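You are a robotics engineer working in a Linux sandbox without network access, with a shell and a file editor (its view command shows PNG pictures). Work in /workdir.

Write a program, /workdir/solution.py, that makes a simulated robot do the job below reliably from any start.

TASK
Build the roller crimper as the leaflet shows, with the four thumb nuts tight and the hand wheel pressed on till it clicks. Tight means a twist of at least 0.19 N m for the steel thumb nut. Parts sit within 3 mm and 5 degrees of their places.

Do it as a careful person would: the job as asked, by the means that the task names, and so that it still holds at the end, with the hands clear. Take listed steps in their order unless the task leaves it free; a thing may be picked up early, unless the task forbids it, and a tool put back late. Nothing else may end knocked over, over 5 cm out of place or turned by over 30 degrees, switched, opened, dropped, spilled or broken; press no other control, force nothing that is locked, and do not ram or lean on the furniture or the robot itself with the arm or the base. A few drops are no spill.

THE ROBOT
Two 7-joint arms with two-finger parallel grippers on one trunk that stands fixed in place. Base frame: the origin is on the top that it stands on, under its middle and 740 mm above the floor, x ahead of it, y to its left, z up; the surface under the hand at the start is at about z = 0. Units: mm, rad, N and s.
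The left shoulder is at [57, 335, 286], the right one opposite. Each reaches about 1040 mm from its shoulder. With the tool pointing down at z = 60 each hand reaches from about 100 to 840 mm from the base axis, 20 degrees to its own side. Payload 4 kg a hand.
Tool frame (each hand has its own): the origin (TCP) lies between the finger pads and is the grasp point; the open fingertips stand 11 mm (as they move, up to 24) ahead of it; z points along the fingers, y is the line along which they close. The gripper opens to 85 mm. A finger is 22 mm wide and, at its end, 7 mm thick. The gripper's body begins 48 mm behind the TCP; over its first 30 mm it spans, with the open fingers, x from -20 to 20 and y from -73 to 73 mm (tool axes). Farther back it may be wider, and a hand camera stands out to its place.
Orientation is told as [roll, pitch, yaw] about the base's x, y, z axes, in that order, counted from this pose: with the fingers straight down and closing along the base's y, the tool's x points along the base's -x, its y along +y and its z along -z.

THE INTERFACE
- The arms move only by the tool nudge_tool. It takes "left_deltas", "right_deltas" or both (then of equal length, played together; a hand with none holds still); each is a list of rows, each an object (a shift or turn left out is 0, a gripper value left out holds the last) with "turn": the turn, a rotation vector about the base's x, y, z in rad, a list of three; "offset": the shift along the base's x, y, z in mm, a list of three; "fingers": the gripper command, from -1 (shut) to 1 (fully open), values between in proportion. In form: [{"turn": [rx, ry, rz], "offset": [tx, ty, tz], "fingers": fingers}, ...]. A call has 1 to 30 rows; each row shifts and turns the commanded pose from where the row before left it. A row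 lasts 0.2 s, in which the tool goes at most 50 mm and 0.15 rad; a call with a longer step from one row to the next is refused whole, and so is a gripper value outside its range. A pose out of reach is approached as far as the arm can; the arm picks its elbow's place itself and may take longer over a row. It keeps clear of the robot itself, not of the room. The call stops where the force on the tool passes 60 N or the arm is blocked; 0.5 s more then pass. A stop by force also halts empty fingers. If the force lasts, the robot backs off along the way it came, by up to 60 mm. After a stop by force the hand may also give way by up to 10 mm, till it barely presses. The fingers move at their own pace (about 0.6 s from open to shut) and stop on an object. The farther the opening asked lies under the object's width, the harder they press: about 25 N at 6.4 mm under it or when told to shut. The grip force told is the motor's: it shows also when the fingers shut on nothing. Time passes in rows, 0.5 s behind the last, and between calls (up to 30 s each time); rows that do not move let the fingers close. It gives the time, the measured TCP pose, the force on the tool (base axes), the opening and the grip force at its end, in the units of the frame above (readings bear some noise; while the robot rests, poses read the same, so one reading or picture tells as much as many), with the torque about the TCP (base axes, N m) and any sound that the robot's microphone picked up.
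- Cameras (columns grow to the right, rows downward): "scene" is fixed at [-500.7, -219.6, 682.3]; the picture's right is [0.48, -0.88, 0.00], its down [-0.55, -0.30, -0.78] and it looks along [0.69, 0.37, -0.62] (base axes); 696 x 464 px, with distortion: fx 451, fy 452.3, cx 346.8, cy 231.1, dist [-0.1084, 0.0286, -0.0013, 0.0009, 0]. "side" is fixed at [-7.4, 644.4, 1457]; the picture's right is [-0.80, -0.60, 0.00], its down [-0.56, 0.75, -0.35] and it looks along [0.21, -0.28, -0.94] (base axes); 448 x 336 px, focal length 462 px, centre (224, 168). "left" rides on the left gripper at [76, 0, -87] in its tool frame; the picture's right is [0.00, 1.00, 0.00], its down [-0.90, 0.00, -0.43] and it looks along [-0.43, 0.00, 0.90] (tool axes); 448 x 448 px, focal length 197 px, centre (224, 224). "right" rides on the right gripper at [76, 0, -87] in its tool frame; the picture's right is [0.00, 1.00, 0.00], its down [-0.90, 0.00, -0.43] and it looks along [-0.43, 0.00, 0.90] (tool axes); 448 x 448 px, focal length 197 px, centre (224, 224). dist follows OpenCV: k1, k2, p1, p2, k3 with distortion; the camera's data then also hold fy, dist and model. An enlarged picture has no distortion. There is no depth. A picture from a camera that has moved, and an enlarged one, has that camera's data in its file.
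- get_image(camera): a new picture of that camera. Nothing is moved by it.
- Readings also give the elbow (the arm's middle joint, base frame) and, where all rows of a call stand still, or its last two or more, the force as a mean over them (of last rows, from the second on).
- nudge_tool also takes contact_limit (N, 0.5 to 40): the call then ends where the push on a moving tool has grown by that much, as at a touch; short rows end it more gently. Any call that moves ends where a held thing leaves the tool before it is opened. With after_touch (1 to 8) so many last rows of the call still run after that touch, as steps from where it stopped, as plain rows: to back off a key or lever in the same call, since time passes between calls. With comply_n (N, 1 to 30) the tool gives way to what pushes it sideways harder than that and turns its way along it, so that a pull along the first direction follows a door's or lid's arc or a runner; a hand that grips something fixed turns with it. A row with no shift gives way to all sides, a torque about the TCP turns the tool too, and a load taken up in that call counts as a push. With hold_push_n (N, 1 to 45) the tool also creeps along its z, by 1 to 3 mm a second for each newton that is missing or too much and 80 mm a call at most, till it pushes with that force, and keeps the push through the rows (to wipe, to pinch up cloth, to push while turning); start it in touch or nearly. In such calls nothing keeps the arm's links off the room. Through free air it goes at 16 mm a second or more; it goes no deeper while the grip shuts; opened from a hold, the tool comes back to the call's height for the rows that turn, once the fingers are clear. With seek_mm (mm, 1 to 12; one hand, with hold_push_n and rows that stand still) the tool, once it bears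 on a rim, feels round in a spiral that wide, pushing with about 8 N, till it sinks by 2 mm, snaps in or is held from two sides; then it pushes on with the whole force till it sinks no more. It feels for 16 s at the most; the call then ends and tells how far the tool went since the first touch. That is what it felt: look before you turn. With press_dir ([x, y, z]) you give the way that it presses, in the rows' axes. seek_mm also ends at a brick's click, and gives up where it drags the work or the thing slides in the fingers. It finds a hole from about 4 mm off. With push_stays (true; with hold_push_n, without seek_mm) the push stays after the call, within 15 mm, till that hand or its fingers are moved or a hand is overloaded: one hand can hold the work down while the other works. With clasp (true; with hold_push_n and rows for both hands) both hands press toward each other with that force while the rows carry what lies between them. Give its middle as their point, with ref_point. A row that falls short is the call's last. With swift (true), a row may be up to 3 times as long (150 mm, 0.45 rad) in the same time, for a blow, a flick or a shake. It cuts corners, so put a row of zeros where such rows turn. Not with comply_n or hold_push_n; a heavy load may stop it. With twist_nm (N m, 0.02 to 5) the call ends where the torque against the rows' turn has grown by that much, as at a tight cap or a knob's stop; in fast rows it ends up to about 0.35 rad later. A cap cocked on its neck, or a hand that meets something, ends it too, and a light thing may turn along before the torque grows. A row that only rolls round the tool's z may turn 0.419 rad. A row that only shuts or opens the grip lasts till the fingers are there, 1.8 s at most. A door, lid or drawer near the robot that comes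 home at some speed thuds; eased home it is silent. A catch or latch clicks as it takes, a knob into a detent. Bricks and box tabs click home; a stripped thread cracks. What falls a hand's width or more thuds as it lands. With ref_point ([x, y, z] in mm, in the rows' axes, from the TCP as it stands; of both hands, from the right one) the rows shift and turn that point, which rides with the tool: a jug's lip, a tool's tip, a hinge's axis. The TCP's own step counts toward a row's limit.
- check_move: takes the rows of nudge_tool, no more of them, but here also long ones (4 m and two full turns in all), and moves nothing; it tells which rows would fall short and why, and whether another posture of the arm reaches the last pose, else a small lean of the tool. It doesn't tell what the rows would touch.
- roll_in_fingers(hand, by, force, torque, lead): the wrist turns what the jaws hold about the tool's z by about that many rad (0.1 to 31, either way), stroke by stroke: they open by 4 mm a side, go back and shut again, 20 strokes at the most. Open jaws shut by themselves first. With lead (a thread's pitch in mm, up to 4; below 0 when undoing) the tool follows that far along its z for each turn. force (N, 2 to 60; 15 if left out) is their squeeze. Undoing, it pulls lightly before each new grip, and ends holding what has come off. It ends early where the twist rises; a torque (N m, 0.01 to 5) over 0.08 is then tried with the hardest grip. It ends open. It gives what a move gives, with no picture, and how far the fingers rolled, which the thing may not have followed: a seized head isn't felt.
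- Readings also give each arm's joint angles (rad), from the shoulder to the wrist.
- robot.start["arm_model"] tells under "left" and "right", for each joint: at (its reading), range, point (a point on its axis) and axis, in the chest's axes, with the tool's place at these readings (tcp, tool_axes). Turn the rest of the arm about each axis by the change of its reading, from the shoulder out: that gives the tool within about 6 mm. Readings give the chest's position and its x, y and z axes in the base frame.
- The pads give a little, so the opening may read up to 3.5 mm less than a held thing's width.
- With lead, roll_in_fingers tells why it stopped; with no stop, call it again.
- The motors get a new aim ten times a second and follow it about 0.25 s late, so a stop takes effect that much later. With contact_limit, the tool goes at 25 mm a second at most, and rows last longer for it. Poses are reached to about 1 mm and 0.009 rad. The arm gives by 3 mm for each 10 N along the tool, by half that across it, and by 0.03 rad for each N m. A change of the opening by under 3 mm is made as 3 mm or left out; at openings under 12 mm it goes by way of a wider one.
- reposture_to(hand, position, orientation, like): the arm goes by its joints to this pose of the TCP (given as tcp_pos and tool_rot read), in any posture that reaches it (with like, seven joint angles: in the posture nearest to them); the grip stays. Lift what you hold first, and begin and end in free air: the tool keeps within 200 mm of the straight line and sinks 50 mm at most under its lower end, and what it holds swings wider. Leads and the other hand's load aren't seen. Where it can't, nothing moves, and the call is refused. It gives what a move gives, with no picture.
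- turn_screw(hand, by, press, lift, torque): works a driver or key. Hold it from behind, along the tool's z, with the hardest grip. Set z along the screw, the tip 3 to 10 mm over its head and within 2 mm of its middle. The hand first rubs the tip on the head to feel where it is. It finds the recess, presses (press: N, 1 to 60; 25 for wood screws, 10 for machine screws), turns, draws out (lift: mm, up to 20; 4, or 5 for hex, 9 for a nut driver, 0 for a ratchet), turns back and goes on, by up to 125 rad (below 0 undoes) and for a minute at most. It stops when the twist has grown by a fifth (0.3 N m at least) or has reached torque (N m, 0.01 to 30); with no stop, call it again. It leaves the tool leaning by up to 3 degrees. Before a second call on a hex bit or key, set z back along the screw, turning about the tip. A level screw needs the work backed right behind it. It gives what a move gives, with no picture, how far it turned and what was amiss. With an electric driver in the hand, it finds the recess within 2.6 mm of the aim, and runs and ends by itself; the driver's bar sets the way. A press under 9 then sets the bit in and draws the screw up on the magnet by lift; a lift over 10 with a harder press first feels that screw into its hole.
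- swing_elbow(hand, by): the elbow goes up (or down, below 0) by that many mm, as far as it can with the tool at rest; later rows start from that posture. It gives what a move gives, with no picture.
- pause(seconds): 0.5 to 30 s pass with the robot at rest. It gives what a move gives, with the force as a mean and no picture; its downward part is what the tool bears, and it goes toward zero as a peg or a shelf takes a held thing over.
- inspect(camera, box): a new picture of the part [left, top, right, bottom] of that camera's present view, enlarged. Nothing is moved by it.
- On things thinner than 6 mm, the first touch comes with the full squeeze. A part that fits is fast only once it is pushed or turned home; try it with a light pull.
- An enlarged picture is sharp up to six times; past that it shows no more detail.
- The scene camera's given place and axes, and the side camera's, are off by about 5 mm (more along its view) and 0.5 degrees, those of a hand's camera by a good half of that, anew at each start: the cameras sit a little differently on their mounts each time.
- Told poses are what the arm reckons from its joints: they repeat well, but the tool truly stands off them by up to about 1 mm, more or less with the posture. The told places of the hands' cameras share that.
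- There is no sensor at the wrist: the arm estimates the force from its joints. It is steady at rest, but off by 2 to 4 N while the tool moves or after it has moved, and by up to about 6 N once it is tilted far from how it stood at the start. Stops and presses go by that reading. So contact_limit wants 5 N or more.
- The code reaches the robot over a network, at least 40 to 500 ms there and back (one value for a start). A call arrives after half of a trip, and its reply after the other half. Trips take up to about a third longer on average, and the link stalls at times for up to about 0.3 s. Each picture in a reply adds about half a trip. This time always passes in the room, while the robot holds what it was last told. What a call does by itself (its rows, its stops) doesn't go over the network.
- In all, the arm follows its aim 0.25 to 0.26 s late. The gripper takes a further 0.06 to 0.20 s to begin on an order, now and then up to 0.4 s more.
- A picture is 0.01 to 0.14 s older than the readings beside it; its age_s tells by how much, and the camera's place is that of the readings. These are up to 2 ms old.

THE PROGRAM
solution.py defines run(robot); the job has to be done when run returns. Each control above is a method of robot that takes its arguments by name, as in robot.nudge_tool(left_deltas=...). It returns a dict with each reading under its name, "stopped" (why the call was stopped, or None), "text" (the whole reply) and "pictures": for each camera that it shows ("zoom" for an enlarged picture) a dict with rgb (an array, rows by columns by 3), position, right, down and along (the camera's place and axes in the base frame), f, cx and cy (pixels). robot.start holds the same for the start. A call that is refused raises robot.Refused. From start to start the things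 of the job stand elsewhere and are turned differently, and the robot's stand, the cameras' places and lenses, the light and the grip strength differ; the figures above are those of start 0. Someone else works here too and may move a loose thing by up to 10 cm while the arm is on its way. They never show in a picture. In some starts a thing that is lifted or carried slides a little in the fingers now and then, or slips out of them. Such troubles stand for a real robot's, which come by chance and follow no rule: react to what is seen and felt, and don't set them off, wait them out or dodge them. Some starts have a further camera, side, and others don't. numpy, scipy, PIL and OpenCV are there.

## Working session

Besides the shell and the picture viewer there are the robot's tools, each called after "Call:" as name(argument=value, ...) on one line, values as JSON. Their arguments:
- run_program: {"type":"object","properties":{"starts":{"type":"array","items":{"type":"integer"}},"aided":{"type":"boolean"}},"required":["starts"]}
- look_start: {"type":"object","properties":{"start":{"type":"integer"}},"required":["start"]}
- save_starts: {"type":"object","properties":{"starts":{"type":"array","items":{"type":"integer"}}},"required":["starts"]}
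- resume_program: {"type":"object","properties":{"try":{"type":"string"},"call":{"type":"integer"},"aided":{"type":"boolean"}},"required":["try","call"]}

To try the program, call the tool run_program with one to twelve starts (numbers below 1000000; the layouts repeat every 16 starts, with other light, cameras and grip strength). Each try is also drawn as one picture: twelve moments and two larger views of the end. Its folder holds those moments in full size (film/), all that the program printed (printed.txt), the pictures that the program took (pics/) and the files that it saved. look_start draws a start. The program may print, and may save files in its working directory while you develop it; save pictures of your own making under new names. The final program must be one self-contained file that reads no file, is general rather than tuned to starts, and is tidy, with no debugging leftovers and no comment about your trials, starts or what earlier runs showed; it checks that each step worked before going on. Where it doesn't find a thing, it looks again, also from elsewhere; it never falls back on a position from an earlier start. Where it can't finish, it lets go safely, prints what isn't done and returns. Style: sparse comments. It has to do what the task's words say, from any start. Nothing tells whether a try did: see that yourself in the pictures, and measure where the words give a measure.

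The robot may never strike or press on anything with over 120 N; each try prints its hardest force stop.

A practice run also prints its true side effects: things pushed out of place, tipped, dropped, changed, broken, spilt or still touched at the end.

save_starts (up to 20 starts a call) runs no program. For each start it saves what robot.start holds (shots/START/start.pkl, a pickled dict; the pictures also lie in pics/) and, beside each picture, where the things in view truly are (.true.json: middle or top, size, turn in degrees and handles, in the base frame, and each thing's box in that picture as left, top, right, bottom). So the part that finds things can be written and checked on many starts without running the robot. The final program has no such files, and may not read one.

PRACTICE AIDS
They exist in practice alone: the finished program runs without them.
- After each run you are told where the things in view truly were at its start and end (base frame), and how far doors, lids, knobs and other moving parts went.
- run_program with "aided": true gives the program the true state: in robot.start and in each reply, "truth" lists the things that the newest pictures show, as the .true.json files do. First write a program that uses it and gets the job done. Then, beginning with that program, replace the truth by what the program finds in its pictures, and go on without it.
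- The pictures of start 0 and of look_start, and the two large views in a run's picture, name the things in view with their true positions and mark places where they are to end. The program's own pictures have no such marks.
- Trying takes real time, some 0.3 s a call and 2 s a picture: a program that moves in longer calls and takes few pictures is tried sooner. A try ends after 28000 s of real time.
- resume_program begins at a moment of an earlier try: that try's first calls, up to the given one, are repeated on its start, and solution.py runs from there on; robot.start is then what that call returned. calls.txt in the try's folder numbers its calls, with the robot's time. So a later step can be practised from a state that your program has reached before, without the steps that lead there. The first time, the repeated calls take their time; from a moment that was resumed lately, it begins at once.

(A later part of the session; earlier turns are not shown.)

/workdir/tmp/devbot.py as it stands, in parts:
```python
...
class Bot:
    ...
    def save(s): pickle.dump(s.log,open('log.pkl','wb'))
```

Call:
run_program(starts=[500,501,502,503,504,505,506,507,508,509,510,511])

```text
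start 500: the program ran to its end; ended at 1591 s after 451 calls; force stops 0; side effects: none; picture: runs/077_start500/film.png
truly, at the start (base frame, mm): lower bearing block middle [132.0, -208.0, 13.0], turned -21.0 degrees; lower bearing block middle [196.0, 63.0, 13.0], turned 57.0 degrees; plain roller middle [377.0, 340.0, 23.0], turned -90.0 degrees; double bearing block middle [548.0, -314.0, 15.0], turned 39.0 degrees; double bearing block middle [582.0, -186.0, 15.0], turned -47.0 degrees; drive roller middle [422.0, 434.0, 23.0], turned -88.0 degrees; bearing cap middle [483.0, -231.0, 14.0], turned -178.0 degrees; bearing cap middle [189.0, -59.0, 14.0], turned 50.0 degrees; spring bush middle [496.0, 106.0, 8.0], turned -47.0 degrees; spring bush middle [345.0, -154.0, 8.0], turned 69.0 degrees; spring bush middle [165.0, -306.0, 8.0], turned -150.0 degrees; spring bush middle [299.0, -96.0, 8.0], turned 161.0 degrees; feed table middle [368.0, 492.0, 20.0], turned 0.0 degrees; depth stop middle [351.0, 598.0, 26.0], turned -18.0 degrees; steel thumb nut middle [376.0, -43.0, 7.0], turned -153.0 degrees; steel thumb nut middle [243.0, -147.0, 7.0], turned 136.0 degrees
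truly, at the end (base frame, mm): lower bearing block middle [367.0, 272.0, 23.0], turned -90.0 degrees; lower bearing block middle [367.0, 27.0, 23.0], turned -90.0 degrees; plain roller middle [367.0, 150.0, 36.0], turned 180.0 degrees; double bearing block middle [367.0, 272.0, 51.0], turned 90.0 degrees; double bearing block middle [367.0, 27.0, 51.0], turned -90.0 degrees; drive roller middle [367.0, 139.0, 66.0], turned 180.0 degrees; bearing cap middle [367.0, 27.0, 80.0], turned 90.0 degrees; bearing cap middle [368.0, 272.0, 80.0], turned 90.0 degrees; spring bush middle [342.0, 28.0, 102.0], turned -37.0 degrees; spring bush middle [392.0, 271.0, 102.0], turned 119.0 degrees; spring bush middle [342.0, 272.0, 102.0], turned -140.0 degrees; spring bush middle [392.0, 28.0, 102.0], turned 170.0 degrees; feed table middle [313.0, 150.0, 30.0], turned -90.0 degrees; depth stop middle [413.0, 149.0, 36.0], turned -90.0 degrees; steel thumb nut middle [392.0, 28.0, 117.0], turned -167.0 degrees; steel thumb nut middle [342.0, 28.0, 117.0], turned 144.0 degrees
The roller crimper is built.

start 501: the program ran to its end; ended at 1806 s after 478 calls; force stops 0; side effects: none; picture: runs/077_start501/film.png
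truly, at the start (base frame, mm): lower bearing block middle [379.0, -390.0, 13.0], turned 11.0 degrees; lower bearing block middle [334.0, -283.0, 13.0], turned 160.0 degrees; plain roller middle [372.0, 334.0, 23.0], turned -93.0 degrees; double bearing block middle [206.0, -332.0, 15.0], turned -83.0 degrees; double bearing block middle [514.0, -276.0, 15.0], turned 68.0 degrees; drive roller middle [364.0, 437.0, 23.0], turned -91.0 degrees; bearing cap middle [212.0, -92.0, 14.0], turned -96.0 degrees; bearing cap middle [637.0, -128.0, 14.0], turned -29.0 degrees; spring bush middle [487.0, 93.0, 8.0], turned 14.0 degrees; spring bush middle [426.0, -98.0, 8.0], turned -167.0 degrees; spring bush middle [461.0, -72.0, 8.0], turned 76.0 degrees; spring bush middle [248.0, -226.0, 8.0], turned 108.0 degrees; feed table middle [368.0, 492.0, 20.0], turned 0.0 degrees; depth stop middle [392.0, 624.0, 26.0], turned 114.0 degrees; steel thumb nut middle [240.0, 54.0, 7.0], turned 174.0 degrees; steel thumb nut middle [370.0, -149.0, 7.0], turned 148.0 degrees
truly, at the end (base frame, mm): lower bearing block middle [368.0, 27.0, 23.0], turned 90.0 degrees; lower bearing block middle [369.0, 272.0, 23.0], turned -90.0 degrees; plain roller middle [368.0, 150.0, 36.0], turned 180.0 degrees; double bearing block middle [368.0, 272.0, 51.0], turned -90.0 degrees; double bearing block middle [368.0, 27.0, 51.0], turned 90.0 degrees; drive roller middle [368.0, 141.0, 66.0], turned 180.0 degrees; bearing cap middle [368.0, 272.0, 80.0], turned -90.0 degrees; bearing cap middle [368.0, 28.0, 80.0], turned 90.0 degrees; spring bush middle [392.0, 28.0, 102.0], turned 4.0 degrees; spring bush middle [343.0, 272.0, 102.0], turned -137.0 degrees; spring bush middle [393.0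, 272.0, 102.0], turned 102.0 degrees; spring bush middle [343.0, 28.0, 102.0], turned 138.0 degrees; feed table middle [314.0, 151.0, 30.0], turned -90.0 degrees; depth stop middle [413.0, 150.0, 36.0], turned -90.0 degrees; steel thumb nut middle [393.0, 272.0, 117.0], turned -167.0 degrees; steel thumb nut middle [392.0, 28.0, 117.0], turned 127.0 degrees
Trying again: the plain roller slipped out of the fingers.
Trying again: the feed table slipped out of the fingers.
The roller crimper is built.

start 502: the program ran to its end; ended at 1777 s after 464 calls; force stops 0; side effects: none; picture: runs/077_start502/film.png
truly, at the start (base frame, mm): lower bearing block middle [92.0, 139.0, 13.0], turned -82.0 degrees; lower bearing block middle [185.0, 238.0, 13.0], turned 39.0 degrees; plain roller middle [479.0, 304.0, 23.0], turned -137.0 degrees; double bearing block middle [106.0, -172.0, 15.0], turned 96.0 degrees; double bearing block middle [158.0, -44.0, 15.0], turned 130.0 degrees; drive roller middle [597.0, 274.0, 23.0], turned -139.0 degrees; bearing cap middle [-118.0, -45.0, 14.0], turned 31.0 degrees; bearing cap middle [301.0, -257.0, 14.0], turned 67.0 degrees; spring bush middle [275.0, -31.0, 8.0], turned -99.0 degrees; spring bush middle [252.0, -288.0, 8.0], turned -41.0 degrees; spring bush middle [255.0, -199.0, 8.0], turned -140.0 degrees; spring bush middle [372.0, -20.0, 8.0], turned -81.0 degrees; feed table middle [591.0, 371.0, 20.0], turned -42.0 degrees; depth stop middle [724.0, 399.0, 26.0], turned -107.0 degrees; steel thumb nut middle [4.0, 173.0, 7.0], turned 156.0 degrees; steel thumb nut middle [83.0, -92.0, 7.0], turned -174.0 degrees
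truly, at the end (base frame, mm): lower bearing block middle [280.0, 42.0, 23.0], turned 45.0 degrees; lower bearing block middle [453.0, 215.0, 23.0], turned -135.0 degrees; plain roller middle [367.0, 128.0, 36.0], turned -45.0 degrees; double bearing block middle [453.0, 215.0, 51.0], turned 45.0 degrees; double bearing block middle [280.0, 41.0, 51.0], turned -135.0 degrees; drive roller middle [360.0, 122.0, 66.0], turned 135.0 degrees; bearing cap middle [452.0, 215.0, 80.0], turned 45.0 degrees; bearing cap middle [280.0, 42.0, 80.0], turned 44.0 degrees; spring bush middle [435.0, 232.0, 102.0], turned -33.0 degrees; spring bush middle [298.0, 24.0, 102.0], turned -17.0 degrees; spring bush middle [262.0, 59.0, 102.0], turned -116.0 degrees; spring bush middle [470.0, 198.0, 102.0], turned -75.0 degrees; feed table middle [328.0, 166.0, 30.0], turned 45.0 degrees; depth stop middle [398.0, 96.0, 36.0], turned -135.0 degrees; steel thumb nut middle [262.0, 60.0, 117.0], turned 10.0 degrees; steel thumb nut middle [470.0, 197.0, 117.0], turned 178.0 degrees
Trying again: the double bearing block could not be picked up where it lay.
The roller crimper is built.

start 503: the program ran to its end; ended at 1710 s after 464 calls; force stops 0; side effects: none; picture: runs/077_start503/film.png
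truly, at the start (base frame, mm): lower bearing block middle [219.0, 0.0, 13.0], turned -171.0 degrees; lower bearing block middle [132.0, 245.0, 13.0], turned 138.0 degrees; plain roller middle [309.0, 393.0, 23.0], turned -90.0 degrees; double bearing block middle [440.0, 149.0, 15.0], turned 151.0 degrees; double bearing block middle [4.0, -113.0, 15.0], turned -152.0 degrees; drive roller middle [366.0, 460.0, 23.0], turned -93.0 degrees; bearing cap middle [174.0, -328.0, 14.0], turned -142.0 degrees; bearing cap middle [227.0, -96.0, 14.0], turned -19.0 degrees; spring bush middle [531.0, -59.0, 8.0], turned 161.0 degrees; spring bush middle [434.0, 346.0, 8.0], turned -32.0 degrees; spring bush middle [372.0, -72.0, 8.0], turned 175.0 degrees; spring bush middle [475.0, -80.0, 8.0], turned -10.0 degrees; feed table middle [343.0, 540.0, 20.0], turned -13.0 degrees; depth stop middle [336.0, 650.0, 26.0], turned -148.0 degrees; steel thumb nut middle [438.0, 73.0, 7.0], turned 95.0 degrees; steel thumb nut middle [234.0, -370.0, 7.0], turned 69.0 degrees
truly, at the end (base frame, mm): lower bearing block middle [318.0, 78.0, 23.0], turned -90.0 degrees; lower bearing block middle [318.0, 323.0, 23.0], turned -90.0 degrees; plain roller middle [318.0, 201.0, 36.0], turned 180.0 degrees; double bearing block middle [318.0, 78.0, 51.0], turned 90.0 degrees; double bearing block middle [318.0, 323.0, 51.0], turned -90.0 degrees; drive roller middle [318.0, 191.0, 66.0], turned -180.0 degrees; bearing cap middle [318.0, 323.0, 80.0], turned -90.0 degrees; bearing cap middle [318.0, 79.0, 80.0], turned 90.0 degrees; spring bush middle [293.0, 322.0, 102.0], turned -127.0 degrees; spring bush middle [293.0, 78.0, 102.0], turned -81.0 degrees; spring bush middle [343.0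, 79.0, 102.0], turned -176.0 degrees; spring bush middle [342.0, 322.0, 102.0], turned 43.0 degrees; feed table middle [263.0, 201.0, 30.0], turned -90.0 degrees; depth stop middle [363.0, 200.0, 36.0], turned 90.0 degrees; steel thumb nut middle [343.0, 78.0, 117.0], turned 68.0 degrees; steel thumb nut middle [343.0, 322.0, 117.0], turned 146.0 degrees
The roller crimper is built.

start 504: the program ran to its end; ended at 2109 s after 562 calls; force stops 0; side effects: none; picture: runs/077_start504/film.png
truly, at the start (base frame, mm): lower bearing block middle [82.0, -123.0, 13.0], turned -118.0 degrees; lower bearing block middle [340.0, -191.0, 13.0], turned 153.0 degrees; plain roller middle [209.0, 98.0, 23.0], turned -83.0 degrees; double bearing block middle [156.0, -601.0, 15.0], turned -85.0 degrees; double bearing block middle [318.0, -322.0, 15.0], turned -133.0 degrees; drive roller middle [261.0, 190.0, 23.0], turned -93.0 degrees; bearing cap middle [428.0, -576.0, 14.0], turned -82.0 degrees; bearing cap middle [326.0, -508.0, 14.0], turned 31.0 degrees; spring bush middle [388.0, -345.0, 8.0], turned -14.0 degrees; spring bush middle [97.0, -534.0, 8.0], turned -24.0 degrees; spring bush middle [-66.0, -371.0, 8.0], turned -91.0 degrees; spring bush middle [358.0, -427.0, 8.0], turned 16.0 degrees; feed table middle [224.0, 258.0, 20.0], turned -179.0 degrees; depth stop middle [201.0, 392.0, 26.0], turned -178.0 degrees; steel thumb nut middle [160.0, -421.0, 7.0], turned -138.0 degrees; steel thumb nut middle [96.0, -247.0, 7.0], turned -127.0 degrees
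truly, at the end (base frame, mm): lower bearing block middle [218.0, -222.0, 23.0], turned -90.0 degrees; lower bearing block middle [218.0, 23.0, 23.0], turned -90.0 degrees; plain roller middle [218.0, -100.0, 36.0], turned 0.0 degrees; double bearing block middle [217.0, -222.0, 51.0], turned -90.0 degrees; double bearing block middle [218.0, 23.0, 51.0], turned -90.0 degrees; drive roller middle [217.0, -109.0, 66.0], turned -180.0 degrees; bearing cap middle [218.0, -221.0, 80.0], turned 90.0 degrees; bearing cap middle [218.0, 23.0, 80.0], turned 90.0 degrees; spring bush middle [243.0, 22.0, 102.0], turned -24.0 degrees; spring bush middle [193.0, 23.0, 102.0], turned 126.0 degrees; feed table middle [163.0, -99.0, 30.0], turned -90.0 degrees; depth stop middle [263.0, -100.0, 36.0], turned 90.0 degrees; steel thumb nut middle [193.0, -222.0, 117.0], turned 122.0 degrees; steel thumb nut middle [193.0, 22.0, 117.0], turned -75.0 degrees; steel thumb nut middle [243.0, 22.0, 117.0], turned -115.0 degrees; hand wheel middle [218.0, -255.0, 66.0], turned 0.0 degrees
Trying again: the spring bush could not be picked up where it lay.
Trying again: the hand wheel could not be picked up where it lay.
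Trying again: the hand wheel needs a new look.
The roller crimper is built.

start 505: the program ran to its end; ended at 1584 s after 446 calls; force stops 0; side effects: none; picture: runs/077_start505/film.png
truly, at the start (base frame, mm): lower bearing block middle [297.0, -382.0, 13.0], turned -154.0 degrees; lower bearing block middle [445.0, -266.0, 13.0], turned -140.0 degrees; plain roller middle [288.0, 351.0, 23.0], turned -94.0 degrees; double bearing block middle [219.0, 12.0, 15.0], turned -104.0 degrees; double bearing block middle [484.0, 77.0, 15.0], turned 164.0 degrees; drive roller middle [388.0, 421.0, 23.0], turned -90.0 degrees; bearing cap middle [192.0, -219.0, 14.0], turned -8.0 degrees; bearing cap middle [313.0, -169.0, 14.0], turned 117.0 degrees; spring bush middle [341.0, -100.0, 8.0], turned 47.0 degrees; spring bush middle [291.0, -78.0, 8.0], turned -3.0 degrees; spring bush middle [627.0, -204.0, 8.0], turned -126.0 degrees; spring bush middle [388.0, -344.0, 8.0], turned -166.0 degrees; feed table middle [495.0, 480.0, 20.0], turned -4.0 degrees; depth stop middle [522.0, 601.0, 26.0], turned 6.0 degrees; steel thumb nut middle [164.0, -322.0, 7.0], turned 81.0 degrees; steel thumb nut middle [336.0, -39.0, 7.0], turned 159.0 degrees
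truly, at the end (base frame, mm): lower bearing block middle [368.0, 272.0, 23.0], turned -90.0 degrees; lower bearing block middle [367.0, 27.0, 23.0], turned -90.0 degrees; plain roller middle [368.0, 150.0, 36.0], turned 180.0 degrees; double bearing block middle [368.0, 273.0, 51.0], turned -90.0 degrees; double bearing block middle [368.0, 27.0, 51.0], turned 90.0 degrees; drive roller middle [368.0, 139.0, 66.0], turned 180.0 degrees; bearing cap middle [368.0, 272.0, 80.0], turned 90.0 degrees; bearing cap middle [368.0, 28.0, 80.0], turned 90.0 degrees; spring bush middle [342.0, 28.0, 102.0], turned 59.0 degrees; spring bush middle [392.0, 272.0, 102.0], turned 50.0 degrees; spring bush middle [342.0, 272.0, 102.0], turned -116.0 degrees; spring bush middle [393.0, 28.0, 102.0], turned -112.0 degrees; feed table middle [314.0, 150.0, 30.0], turned -90.0 degrees; depth stop middle [413.0, 150.0, 36.0], turned -90.0 degrees; steel thumb nut middle [393.0, 272.0, 117.0], turned 43.0 degrees; steel thumb nut middle [392.0, 28.0, 117.0], turned 139.0 degrees
The roller crimper is built.

start 506: the program ran to its end; ended at 1786 s after 462 calls; force stops 0; side effects: none; picture: runs/077_start506/film.png
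truly, at the start (base frame, mm): lower bearing block middle [185.0, 181.0, 13.0], turned 119.0 degrees; lower bearing block middle [404.0, -240.0, 13.0], turned 18.0 degrees; plain roller middle [350.0, 344.0, 23.0], turned -82.0 degrees; double bearing block middle [68.0, -112.0, 15.0], turned -109.0 degrees; double bearing block middle [606.0, -113.0, 15.0], turned -105.0 degrees; drive roller middle [416.0, 428.0, 23.0], turned -95.0 degrees; bearing cap middle [428.0, -125.0, 14.0], turned 177.0 degrees; bearing cap middle [472.0, -11.0, 14.0], turned -11.0 degrees; spring bush middle [451.0, -235.0, 8.0], turned -1.0 degrees; spring bush middle [229.0, -288.0, 8.0], turned 97.0 degrees; spring bush middle [502.0, -289.0, 8.0], turned -161.0 degrees; spring bush middle [366.0, -52.0, 8.0], turned -102.0 degrees; feed table middle [280.0, 514.0, 20.0], turned -14.0 degrees; depth stop middle [200.0, 624.0, 26.0], turned -6.0 degrees; steel thumb nut middle [563.0, -171.0, 7.0], turned 88.0 degrees; steel thumb nut middle [238.0, -32.0, 7.0], turned 151.0 degrees
truly, at the end (base frame, mm): lower bearing block middle [368.0, 27.0, 23.0], turned 90.0 degrees; lower bearing block middle [368.0, 272.0, 23.0], turned 90.0 degrees; plain roller middle [367.0, 150.0, 36.0], turned -180.0 degrees; double bearing block middle [367.0, 273.0, 51.0], turned -90.0 degrees; double bearing block middle [368.0, 28.0, 51.0], turned 90.0 degrees; drive roller middle [368.0, 140.0, 66.0], turned -180.0 degrees; bearing cap middle [367.0, 271.0, 80.0], turned -90.0 degrees; bearing cap middle [368.0, 28.0, 80.0], turned -90.0 degrees; spring bush middle [343.0, 28.0, 102.0], turned -110.0 degrees; spring bush middle [393.0, 28.0, 102.0], turned -93.0 degrees; feed table middle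 [314.0, 150.0, 30.0], turned -90.0 degrees; depth stop middle [413.0, 150.0, 36.0], turned -90.0 degrees; steel thumb nut middle [342.0, 272.0, 117.0], turned 108.0 degrees; steel thumb nut middle [343.0, 28.0, 117.0], turned 111.0 degrees; steel thumb nut middle [393.0, 28.0, 117.0], turned 161.0 degrees; steel thumb nut middle [392.0, 272.0, 117.0], turned -44.0 degrees
The roller crimper is built.

start 507: the program ran to its end; ended at 1673 s after 476 calls; force stops 0; side effects: none; picture: runs/077_start507/film.png
truly, at the start (base frame, mm): lower bearing block middle [146.0, 205.0, 13.0], turned 41.0 degrees; lower bearing block middle [334.0, 19.0, 13.0], turned 83.0 degrees; plain roller middle [302.0, 389.0, 23.0], turned -84.0 degrees; double bearing block middle [237.0, -34.0, 15.0], turned 158.0 degrees; double bearing block middle [121.0, 111.0, 15.0], turned -79.0 degrees; drive roller middle [286.0, 466.0, 23.0], turned -87.0 degrees; bearing cap middle [232.0, -141.0, 14.0], turned 59.0 degrees; bearing cap middle [439.0, -236.0, 14.0], turned 158.0 degrees; spring bush middle [451.0, 233.0, 8.0], turned -18.0 degrees; spring bush middle [442.0, 62.0, 8.0], turned 31.0 degrees; spring bush middle [491.0, -273.0, 8.0], turned 129.0 degrees; spring bush middle [445.0, -20.0, 8.0], turned -84.0 degrees; feed table middle [337.0, 577.0, 20.0], turned -158.0 degrees; depth stop middle [278.0, 731.0, 26.0], turned 176.0 degrees; steel thumb nut middle [207.0, -252.0, 7.0], turned 136.0 degrees; steel thumb nut middle [66.0, -188.0, 7.0], turned -60.0 degrees
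truly, at the end (base frame, mm): lower bearing block middle [317.0, 78.0, 23.0], turned 90.0 degrees; lower bearing block middle [317.0, 322.0, 23.0], turned 90.0 degrees; plain roller middle [317.0, 200.0, 36.0], turned 180.0 degrees; double bearing block middle [317.0, 77.0, 51.0], turned 90.0 degrees; double bearing block middle [317.0, 322.0, 51.0], turned -90.0 degrees; drive roller middle [317.0, 191.0, 66.0], turned -180.0 degrees; bearing cap middle [318.0, 79.0, 80.0], turned 90.0 degrees; bearing cap middle [317.0, 322.0, 80.0], turned -90.0 degrees; spring bush middle [342.0, 322.0, 102.0], turned 32.0 degrees; spring bush middle [342.0, 78.0, 102.0], turned 40.0 degrees; spring bush middle [292.0, 322.0, 102.0], turned -161.0 degrees; spring bush middle [292.0, 78.0, 102.0], turned -94.0 degrees; feed table middle [263.0, 201.0, 30.0], turned 90.0 degrees; depth stop middle [363.0, 200.0, 36.0], turned 90.0 degrees; steel thumb nut middle [342.0, 322.0, 117.0], turned 158.0 degrees; steel thumb nut middle [292.0, 322.0, 117.0], turned -120.0 degrees
Trying again: the lower bearing block could not be picked up where it lay.
The roller crimper is built.

start 508: the program ran to its end; ended at 1835 s after 486 calls; force stops 0; side effects: none; picture: runs/077_start508/film.png
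truly, at the start (base frame, mm): lower bearing block middle [178.0, 109.0, 13.0], turned 24.0 degrees; lower bearing block middle [469.0, -39.0, 13.0], turned 65.0 degrees; plain roller middle [384.0, 353.0, 23.0], turned -92.0 degrees; double bearing block middle [462.0, -99.0, 15.0], turned -72.0 degrees; double bearing block middle [106.0, -133.0, 15.0], turned 77.0 degrees; drive roller middle [358.0, 405.0, 23.0], turned -90.0 degrees; bearing cap middle [607.0, -235.0, 14.0], turned 93.0 degrees; bearing cap middle [253.0, -207.0, 14.0], turned 140.0 degrees; spring bush middle [361.0, -196.0, 8.0], turned -178.0 degrees; spring bush middle [315.0, -321.0, 8.0], turned -160.0 degrees; spring bush middle [205.0, -283.0, 8.0], turned -130.0 degrees; spring bush middle [272.0, -53.0, 8.0], turned 156.0 degrees; feed table middle [450.0, 501.0, 20.0], turned 14.0 degrees; depth stop middle [261.0, 595.0, 26.0], turned -10.0 degrees; steel thumb nut middle [262.0, -296.0, 7.0], turned -124.0 degrees; steel thumb nut middle [198.0, 3.0, 7.0], turned -11.0 degrees
truly, at the end (base frame, mm): lower bearing block middle [368.0, 27.0, 23.0], turned -90.0 degrees; lower bearing block middle [368.0, 272.0, 23.0], turned 90.0 degrees; plain roller middle [369.0, 150.0, 36.0], turned -180.0 degrees; double bearing block middle [368.0, 27.0, 51.0], turned -90.0 degrees; double bearing block middle [368.0, 272.0, 51.0], turned 90.0 degrees; drive roller middle [368.0, 141.0, 66.0], turned -180.0 degrees; bearing cap middle [368.0, 28.0, 80.0], turned 90.0 degrees; bearing cap middle [368.0, 272.0, 80.0], turned -90.0 degrees; spring bush middle [393.0, 272.0, 102.0], turned -126.0 degrees; spring bush middle [393.0, 28.0, 102.0], turned -129.0 degrees; spring bush middle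 [343.0, 272.0, 102.0], turned -121.0 degrees; spring bush middle [343.0, 28.0, 102.0], turned 165.0 degrees; feed table middle [314.0, 150.0, 30.0], turned -90.0 degrees; depth stop middle [413.0, 149.0, 36.0], turned -90.0 degrees; steel thumb nut middle [343.0, 28.0, 117.0], turned -119.0 degrees; steel thumb nut middle [393.0, 272.0, 117.0], turned 13.0 degrees
Trying again: the plain roller slipped out of the fingers.
Trying again: the double bearing block could not be picked up where it lay.
The roller crimper is built.

start 509: the program ran to its end; ended at 1631 s after 466 calls; force stops 0; side effects: none; picture: runs/077_start509/film.png
truly, at the start (base frame, mm): lower bearing block middle [165.0, 293.0, 13.0], turned 150.0 degrees; lower bearing block middle [233.0, 5.0, 13.0], turned -114.0 degrees; plain roller middle [333.0, 414.0, 23.0], turned -90.0 degrees; double bearing block middle [247.0, -178.0, 15.0], turned -146.0 degrees; double bearing block middle [181.0, 91.0, 15.0], turned -116.0 degrees; drive roller middle [249.0, 491.0, 23.0], turned -97.0 degrees; bearing cap middle [15.0, -109.0, 14.0], turned 58.0 degrees; bearing cap middle [95.0, -145.0, 14.0], turned -43.0 degrees; spring bush middle [367.0, -91.0, 8.0], turned 33.0 degrees; spring bush middle [353.0, -47.0, 8.0], turned -68.0 degrees; spring bush middle [421.0, 54.0, 8.0], turned 144.0 degrees; spring bush middle [382.0, -299.0, 8.0], turned 34.0 degrees; feed table middle [175.0, 572.0, 20.0], turned 178.0 degrees; depth stop middle [440.0, 626.0, 26.0], turned 161.0 degrees; steel thumb nut middle [414.0, -226.0, 7.0], turned -179.0 degrees; steel thumb nut middle [360.0, 1.0, 7.0], turned 117.0 degrees
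truly, at the end (base frame, mm): lower bearing block middle [318.0, 322.0, 23.0], turned -90.0 degrees; lower bearing block middle [317.0, 77.0, 23.0], turned -90.0 degrees; plain roller middle [318.0, 200.0, 36.0], turned 180.0 degrees; double bearing block middle [318.0, 77.0, 51.0], turned -90.0 degrees; double bearing block middle [318.0, 322.0, 51.0], turned -90.0 degrees; drive roller middle [318.0, 190.0, 66.0], turned -180.0 degrees; bearing cap middle [318.0, 78.0, 80.0], turned 90.0 degrees; bearing cap middle [318.0, 322.0, 80.0], turned -90.0 degrees; spring bush middle [342.0, 322.0, 102.0], turned 83.0 degrees; spring bush middle [343.0, 78.0, 102.0], turned -57.0 degrees; spring bush middle [293.0, 78.0, 102.0], turned 156.0 degrees; spring bush middle [293.0, 322.0, 102.0], turned 103.0 degrees; feed table middle [263.0, 200.0, 30.0], turned 90.0 degrees; depth stop middle [363.0, 200.0, 36.0], turned 90.0 degrees; steel thumb nut middle [343.0, 322.0, 117.0], turned -159.0 degrees; steel thumb nut middle [343.0, 78.0, 117.0], turned 96.0 degrees
The roller crimper is built.

start 510: the program ran to its end; ended at 1880 s after 472 calls; force stops 0; side effects: none; picture: runs/077_start510/film.png
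truly, at the start (base frame, mm): lower bearing block middle [478.0, -264.0, 13.0], turned 94.0 degrees; lower bearing block middle [240.0, 184.0, 13.0], turned 102.0 degrees; plain roller middle [362.0, 361.0, 23.0], turned -91.0 degrees; double bearing block middle [399.0, -373.0, 15.0], turned 138.0 degrees; double bearing block middle [430.0, -200.0, 15.0], turned -81.0 degrees; drive roller middle [397.0, 425.0, 23.0], turned -88.0 degrees; bearing cap middle [533.0, -182.0, 14.0], turned -141.0 degrees; bearing cap middle [80.0, -220.0, 14.0], turned -2.0 degrees; spring bush middle [490.0, -91.0, 8.0], turned 90.0 degrees; spring bush middle [194.0, 119.0, 8.0], turned -30.0 degrees; spring bush middle [484.0, 222.0, 8.0], turned -18.0 degrees; spring bush middle [373.0, -112.0, 8.0], turned 121.0 degrees; feed table middle [394.0, 504.0, 20.0], turned -2.0 degrees; depth stop middle [219.0, 583.0, 26.0], turned 72.0 degrees; steel thumb nut middle [367.0, -38.0, 7.0], turned 104.0 degrees; steel thumb nut middle [316.0, -113.0, 7.0], turned 41.0 degrees
truly, at the end (base frame, mm): lower bearing block middle [368.0, 272.0, 23.0], turned 90.0 degrees; lower bearing block middle [368.0, 27.0, 23.0], turned 90.0 degrees; plain roller middle [367.0, 150.0, 36.0], turned -180.0 degrees; double bearing block middle [368.0, 272.0, 51.0], turned 90.0 degrees; double bearing block middle [368.0, 27.0, 51.0], turned -90.0 degrees; drive roller middle [368.0, 140.0, 66.0], turned -180.0 degrees; bearing cap middle [367.0, 272.0, 80.0], turned -90.0 degrees; bearing cap middle [367.0, 28.0, 80.0], turned -90.0 degrees; spring bush middle [342.0, 272.0, 102.0], turned 123.0 degrees; spring bush middle [392.0, 272.0, 102.0], turned -41.0 degrees; spring bush middle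 [342.0, 28.0, 102.0], turned -27.0 degrees; spring bush middle [393.0, 28.0, 102.0], turned 132.0 degrees; feed table middle [314.0, 150.0, 30.0], turned -90.0 degrees; depth stop middle [413.0, 150.0, 36.0], turned -90.0 degrees; steel thumb nut middle [392.0, 28.0, 117.0], turned 140.0 degrees; steel thumb nut middle [392.0, 272.0, 117.0], turned 67.0 degrees
The roller crimper is built.

start 511: the program ran to its end; ended at 1941 s after 522 calls; force stops 0; side effects: none; picture: runs/077_start511/film.png
truly, at the start (base frame, mm): lower bearing block middle [424.0, -125.0, 13.0], turned -82.0 degrees; lower bearing block middle [633.0, -90.0, 13.0], turned -93.0 degrees; plain roller middle [333.0, 334.0, 23.0], turned -91.0 degrees; double bearing block middle [516.0, -120.0, 15.0], turned 53.0 degrees; double bearing block middle [221.0, 154.0, 15.0], turned 2.0 degrees; drive roller middle [449.0, 439.0, 23.0], turned -89.0 degrees; bearing cap middle [431.0, -43.0, 14.0], turned -44.0 degrees; bearing cap middle [374.0, -303.0, 14.0], turned -104.0 degrees; spring bush middle [273.0, -33.0, 8.0], turned 166.0 degrees; spring bush middle [449.0, -202.0, 8.0], turned 74.0 degrees; spring bush middle [488.0, -29.0, 8.0], turned 165.0 degrees; spring bush middle [491.0, 77.0, 8.0], turned 159.0 degrees; feed table middle [380.0, 506.0, 20.0], turned 3.0 degrees; depth stop middle [473.0, 572.0, 26.0], turned 6.0 degrees; steel thumb nut middle [272.0, -167.0, 7.0], turned 37.0 degrees; steel thumb nut middle [138.0, 107.0, 7.0], turned -8.0 degrees
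truly, at the end (base frame, mm): lower bearing block middle [367.0, 27.0, 23.0], turned -90.0 degrees; lower bearing block middle [368.0, 273.0, 23.0], turned 90.0 degrees; plain roller middle [368.0, 151.0, 36.0], turned 0.0 degrees; double bearing block middle [368.0, 272.0, 51.0], turned 90.0 degrees; double bearing block middle [368.0, 28.0, 51.0], turned -90.0 degrees; drive roller middle [368.0, 140.0, 66.0], turned 180.0 degrees; bearing cap middle [368.0, 29.0, 80.0], turned -90.0 degrees; bearing cap middle [368.0, 272.0, 80.0], turned -90.0 degrees; spring bush middle [393.0, 272.0, 102.0], turned -143.0 degrees; spring bush middle [342.0, 272.0, 102.0], turned 125.0 degrees; spring bush middle [392.0, 28.0, 102.0], turned 173.0 degrees; spring bush middle [343.0, 28.0, 102.0], turned 169.0 degrees; feed table middle [314.0, 151.0, 30.0], turned -90.0 degrees; depth stop middle [413.0, 150.0, 36.0], turned -90.0 degrees; steel thumb nut middle [393.0, 272.0, 117.0], turned 53.0 degrees; steel thumb nut middle [343.0, 272.0, 117.0], turned -42.0 degrees
Trying again: the thumb nut could not be picked up where it lay.
Trying again: the thumb nut needs a new look.
The roller crimper is built.
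```

```bash
cd /workdir && cmp solution.py tmp/final_v3.py && cmp solution.py runs/077_start500/solution.py && echo same; ls runs/077_start500 runs/077_start500/film; python3 -c "
from PIL import Image
print(Image.open('runs/077_start500/film.png').size, Image.open('runs/077_start500/film/'+sorted(__import__('os').listdir('runs/077_start500/film'))[-1]).size)"; cat runs/077_start504/printed.txt; tail -3 runs/077_start504/calls.txt
```

```text
same
runs/077_start500:
calls.txt
film
film.png
pics
printed.txt
solution.py

runs/077_start500/film:
00_0s.png
01_53s.png
02_103s.png
03_146s.png
04_208s.png
05_288s.png
06_410s.png
07_619s.png
08_935s.png
09_1135s.png
10_1358s.png
11_1591s.png
(1280, 1000) (640, 400)
Trying again: the spring bush could not be picked up where it lay.
Trying again: the hand wheel could not be picked up where it lay.
Trying again: the hand wheel needs a new look.
The roller crimper is built.
560 2106.7 s nudge_tool
561 2108.7 s nudge_tool
562 2109.1 s inspect
```

View /workdir/runs/077_start504/film.png

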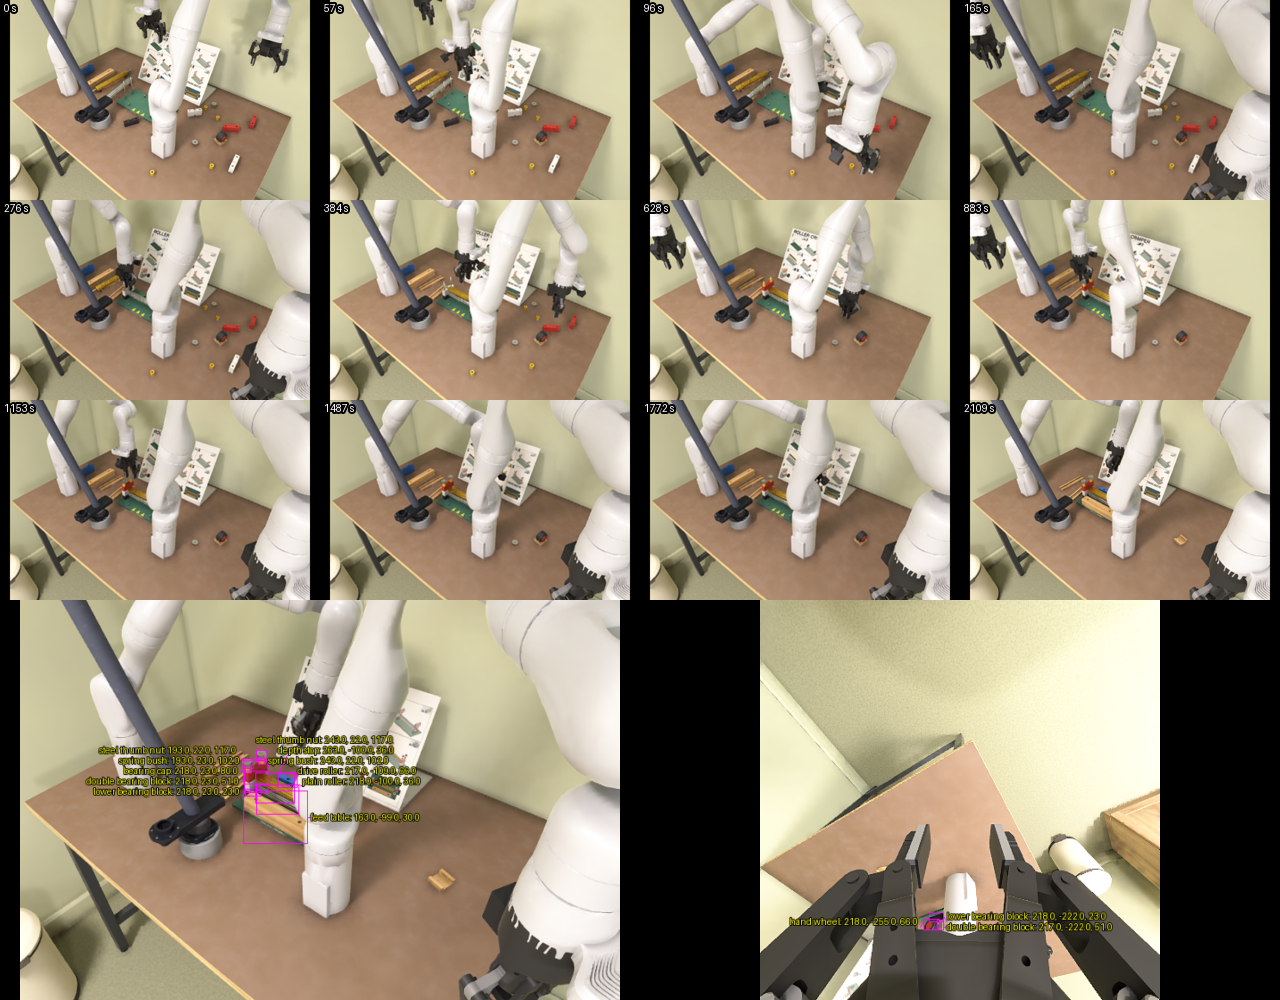

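```bash
cd /workdir && python3 - <<'E'
from PIL import Image, ImageDraw
import glob, os
W=Image.new('RGB',(4*400,3*400)); V=Image.new('RGB',(4*400,3*250))
for i,s in enumerate(range(500,512)):
    d=f'runs/077_start{s}'
    f=sorted(glob.glob(d+'/pics/*.png'))[-1]
    im=Image.open(f).convert('RGB').resize((400,400)); ImageDraw.Draw(im).text((5,5),f'{s} '+os.path.basename(f),fill='yellow'); W.paste(im,(400*(i%4),400*(i//4)))
    im=Image.open(sorted(glob.glob(d+'/film/*.png'))[-1]).convert('RGB').crop((140,30,500,255)).resize((400,250),Image.LANCZOS); ImageDraw.Draw(im).text((5,5),str(s),fill='black'); V.paste(im,(400*(i%4),250*(i//4)))
W.save('tmp/a.png'); V.save('tmp/b.png')
E
```

```text
(no output)
```

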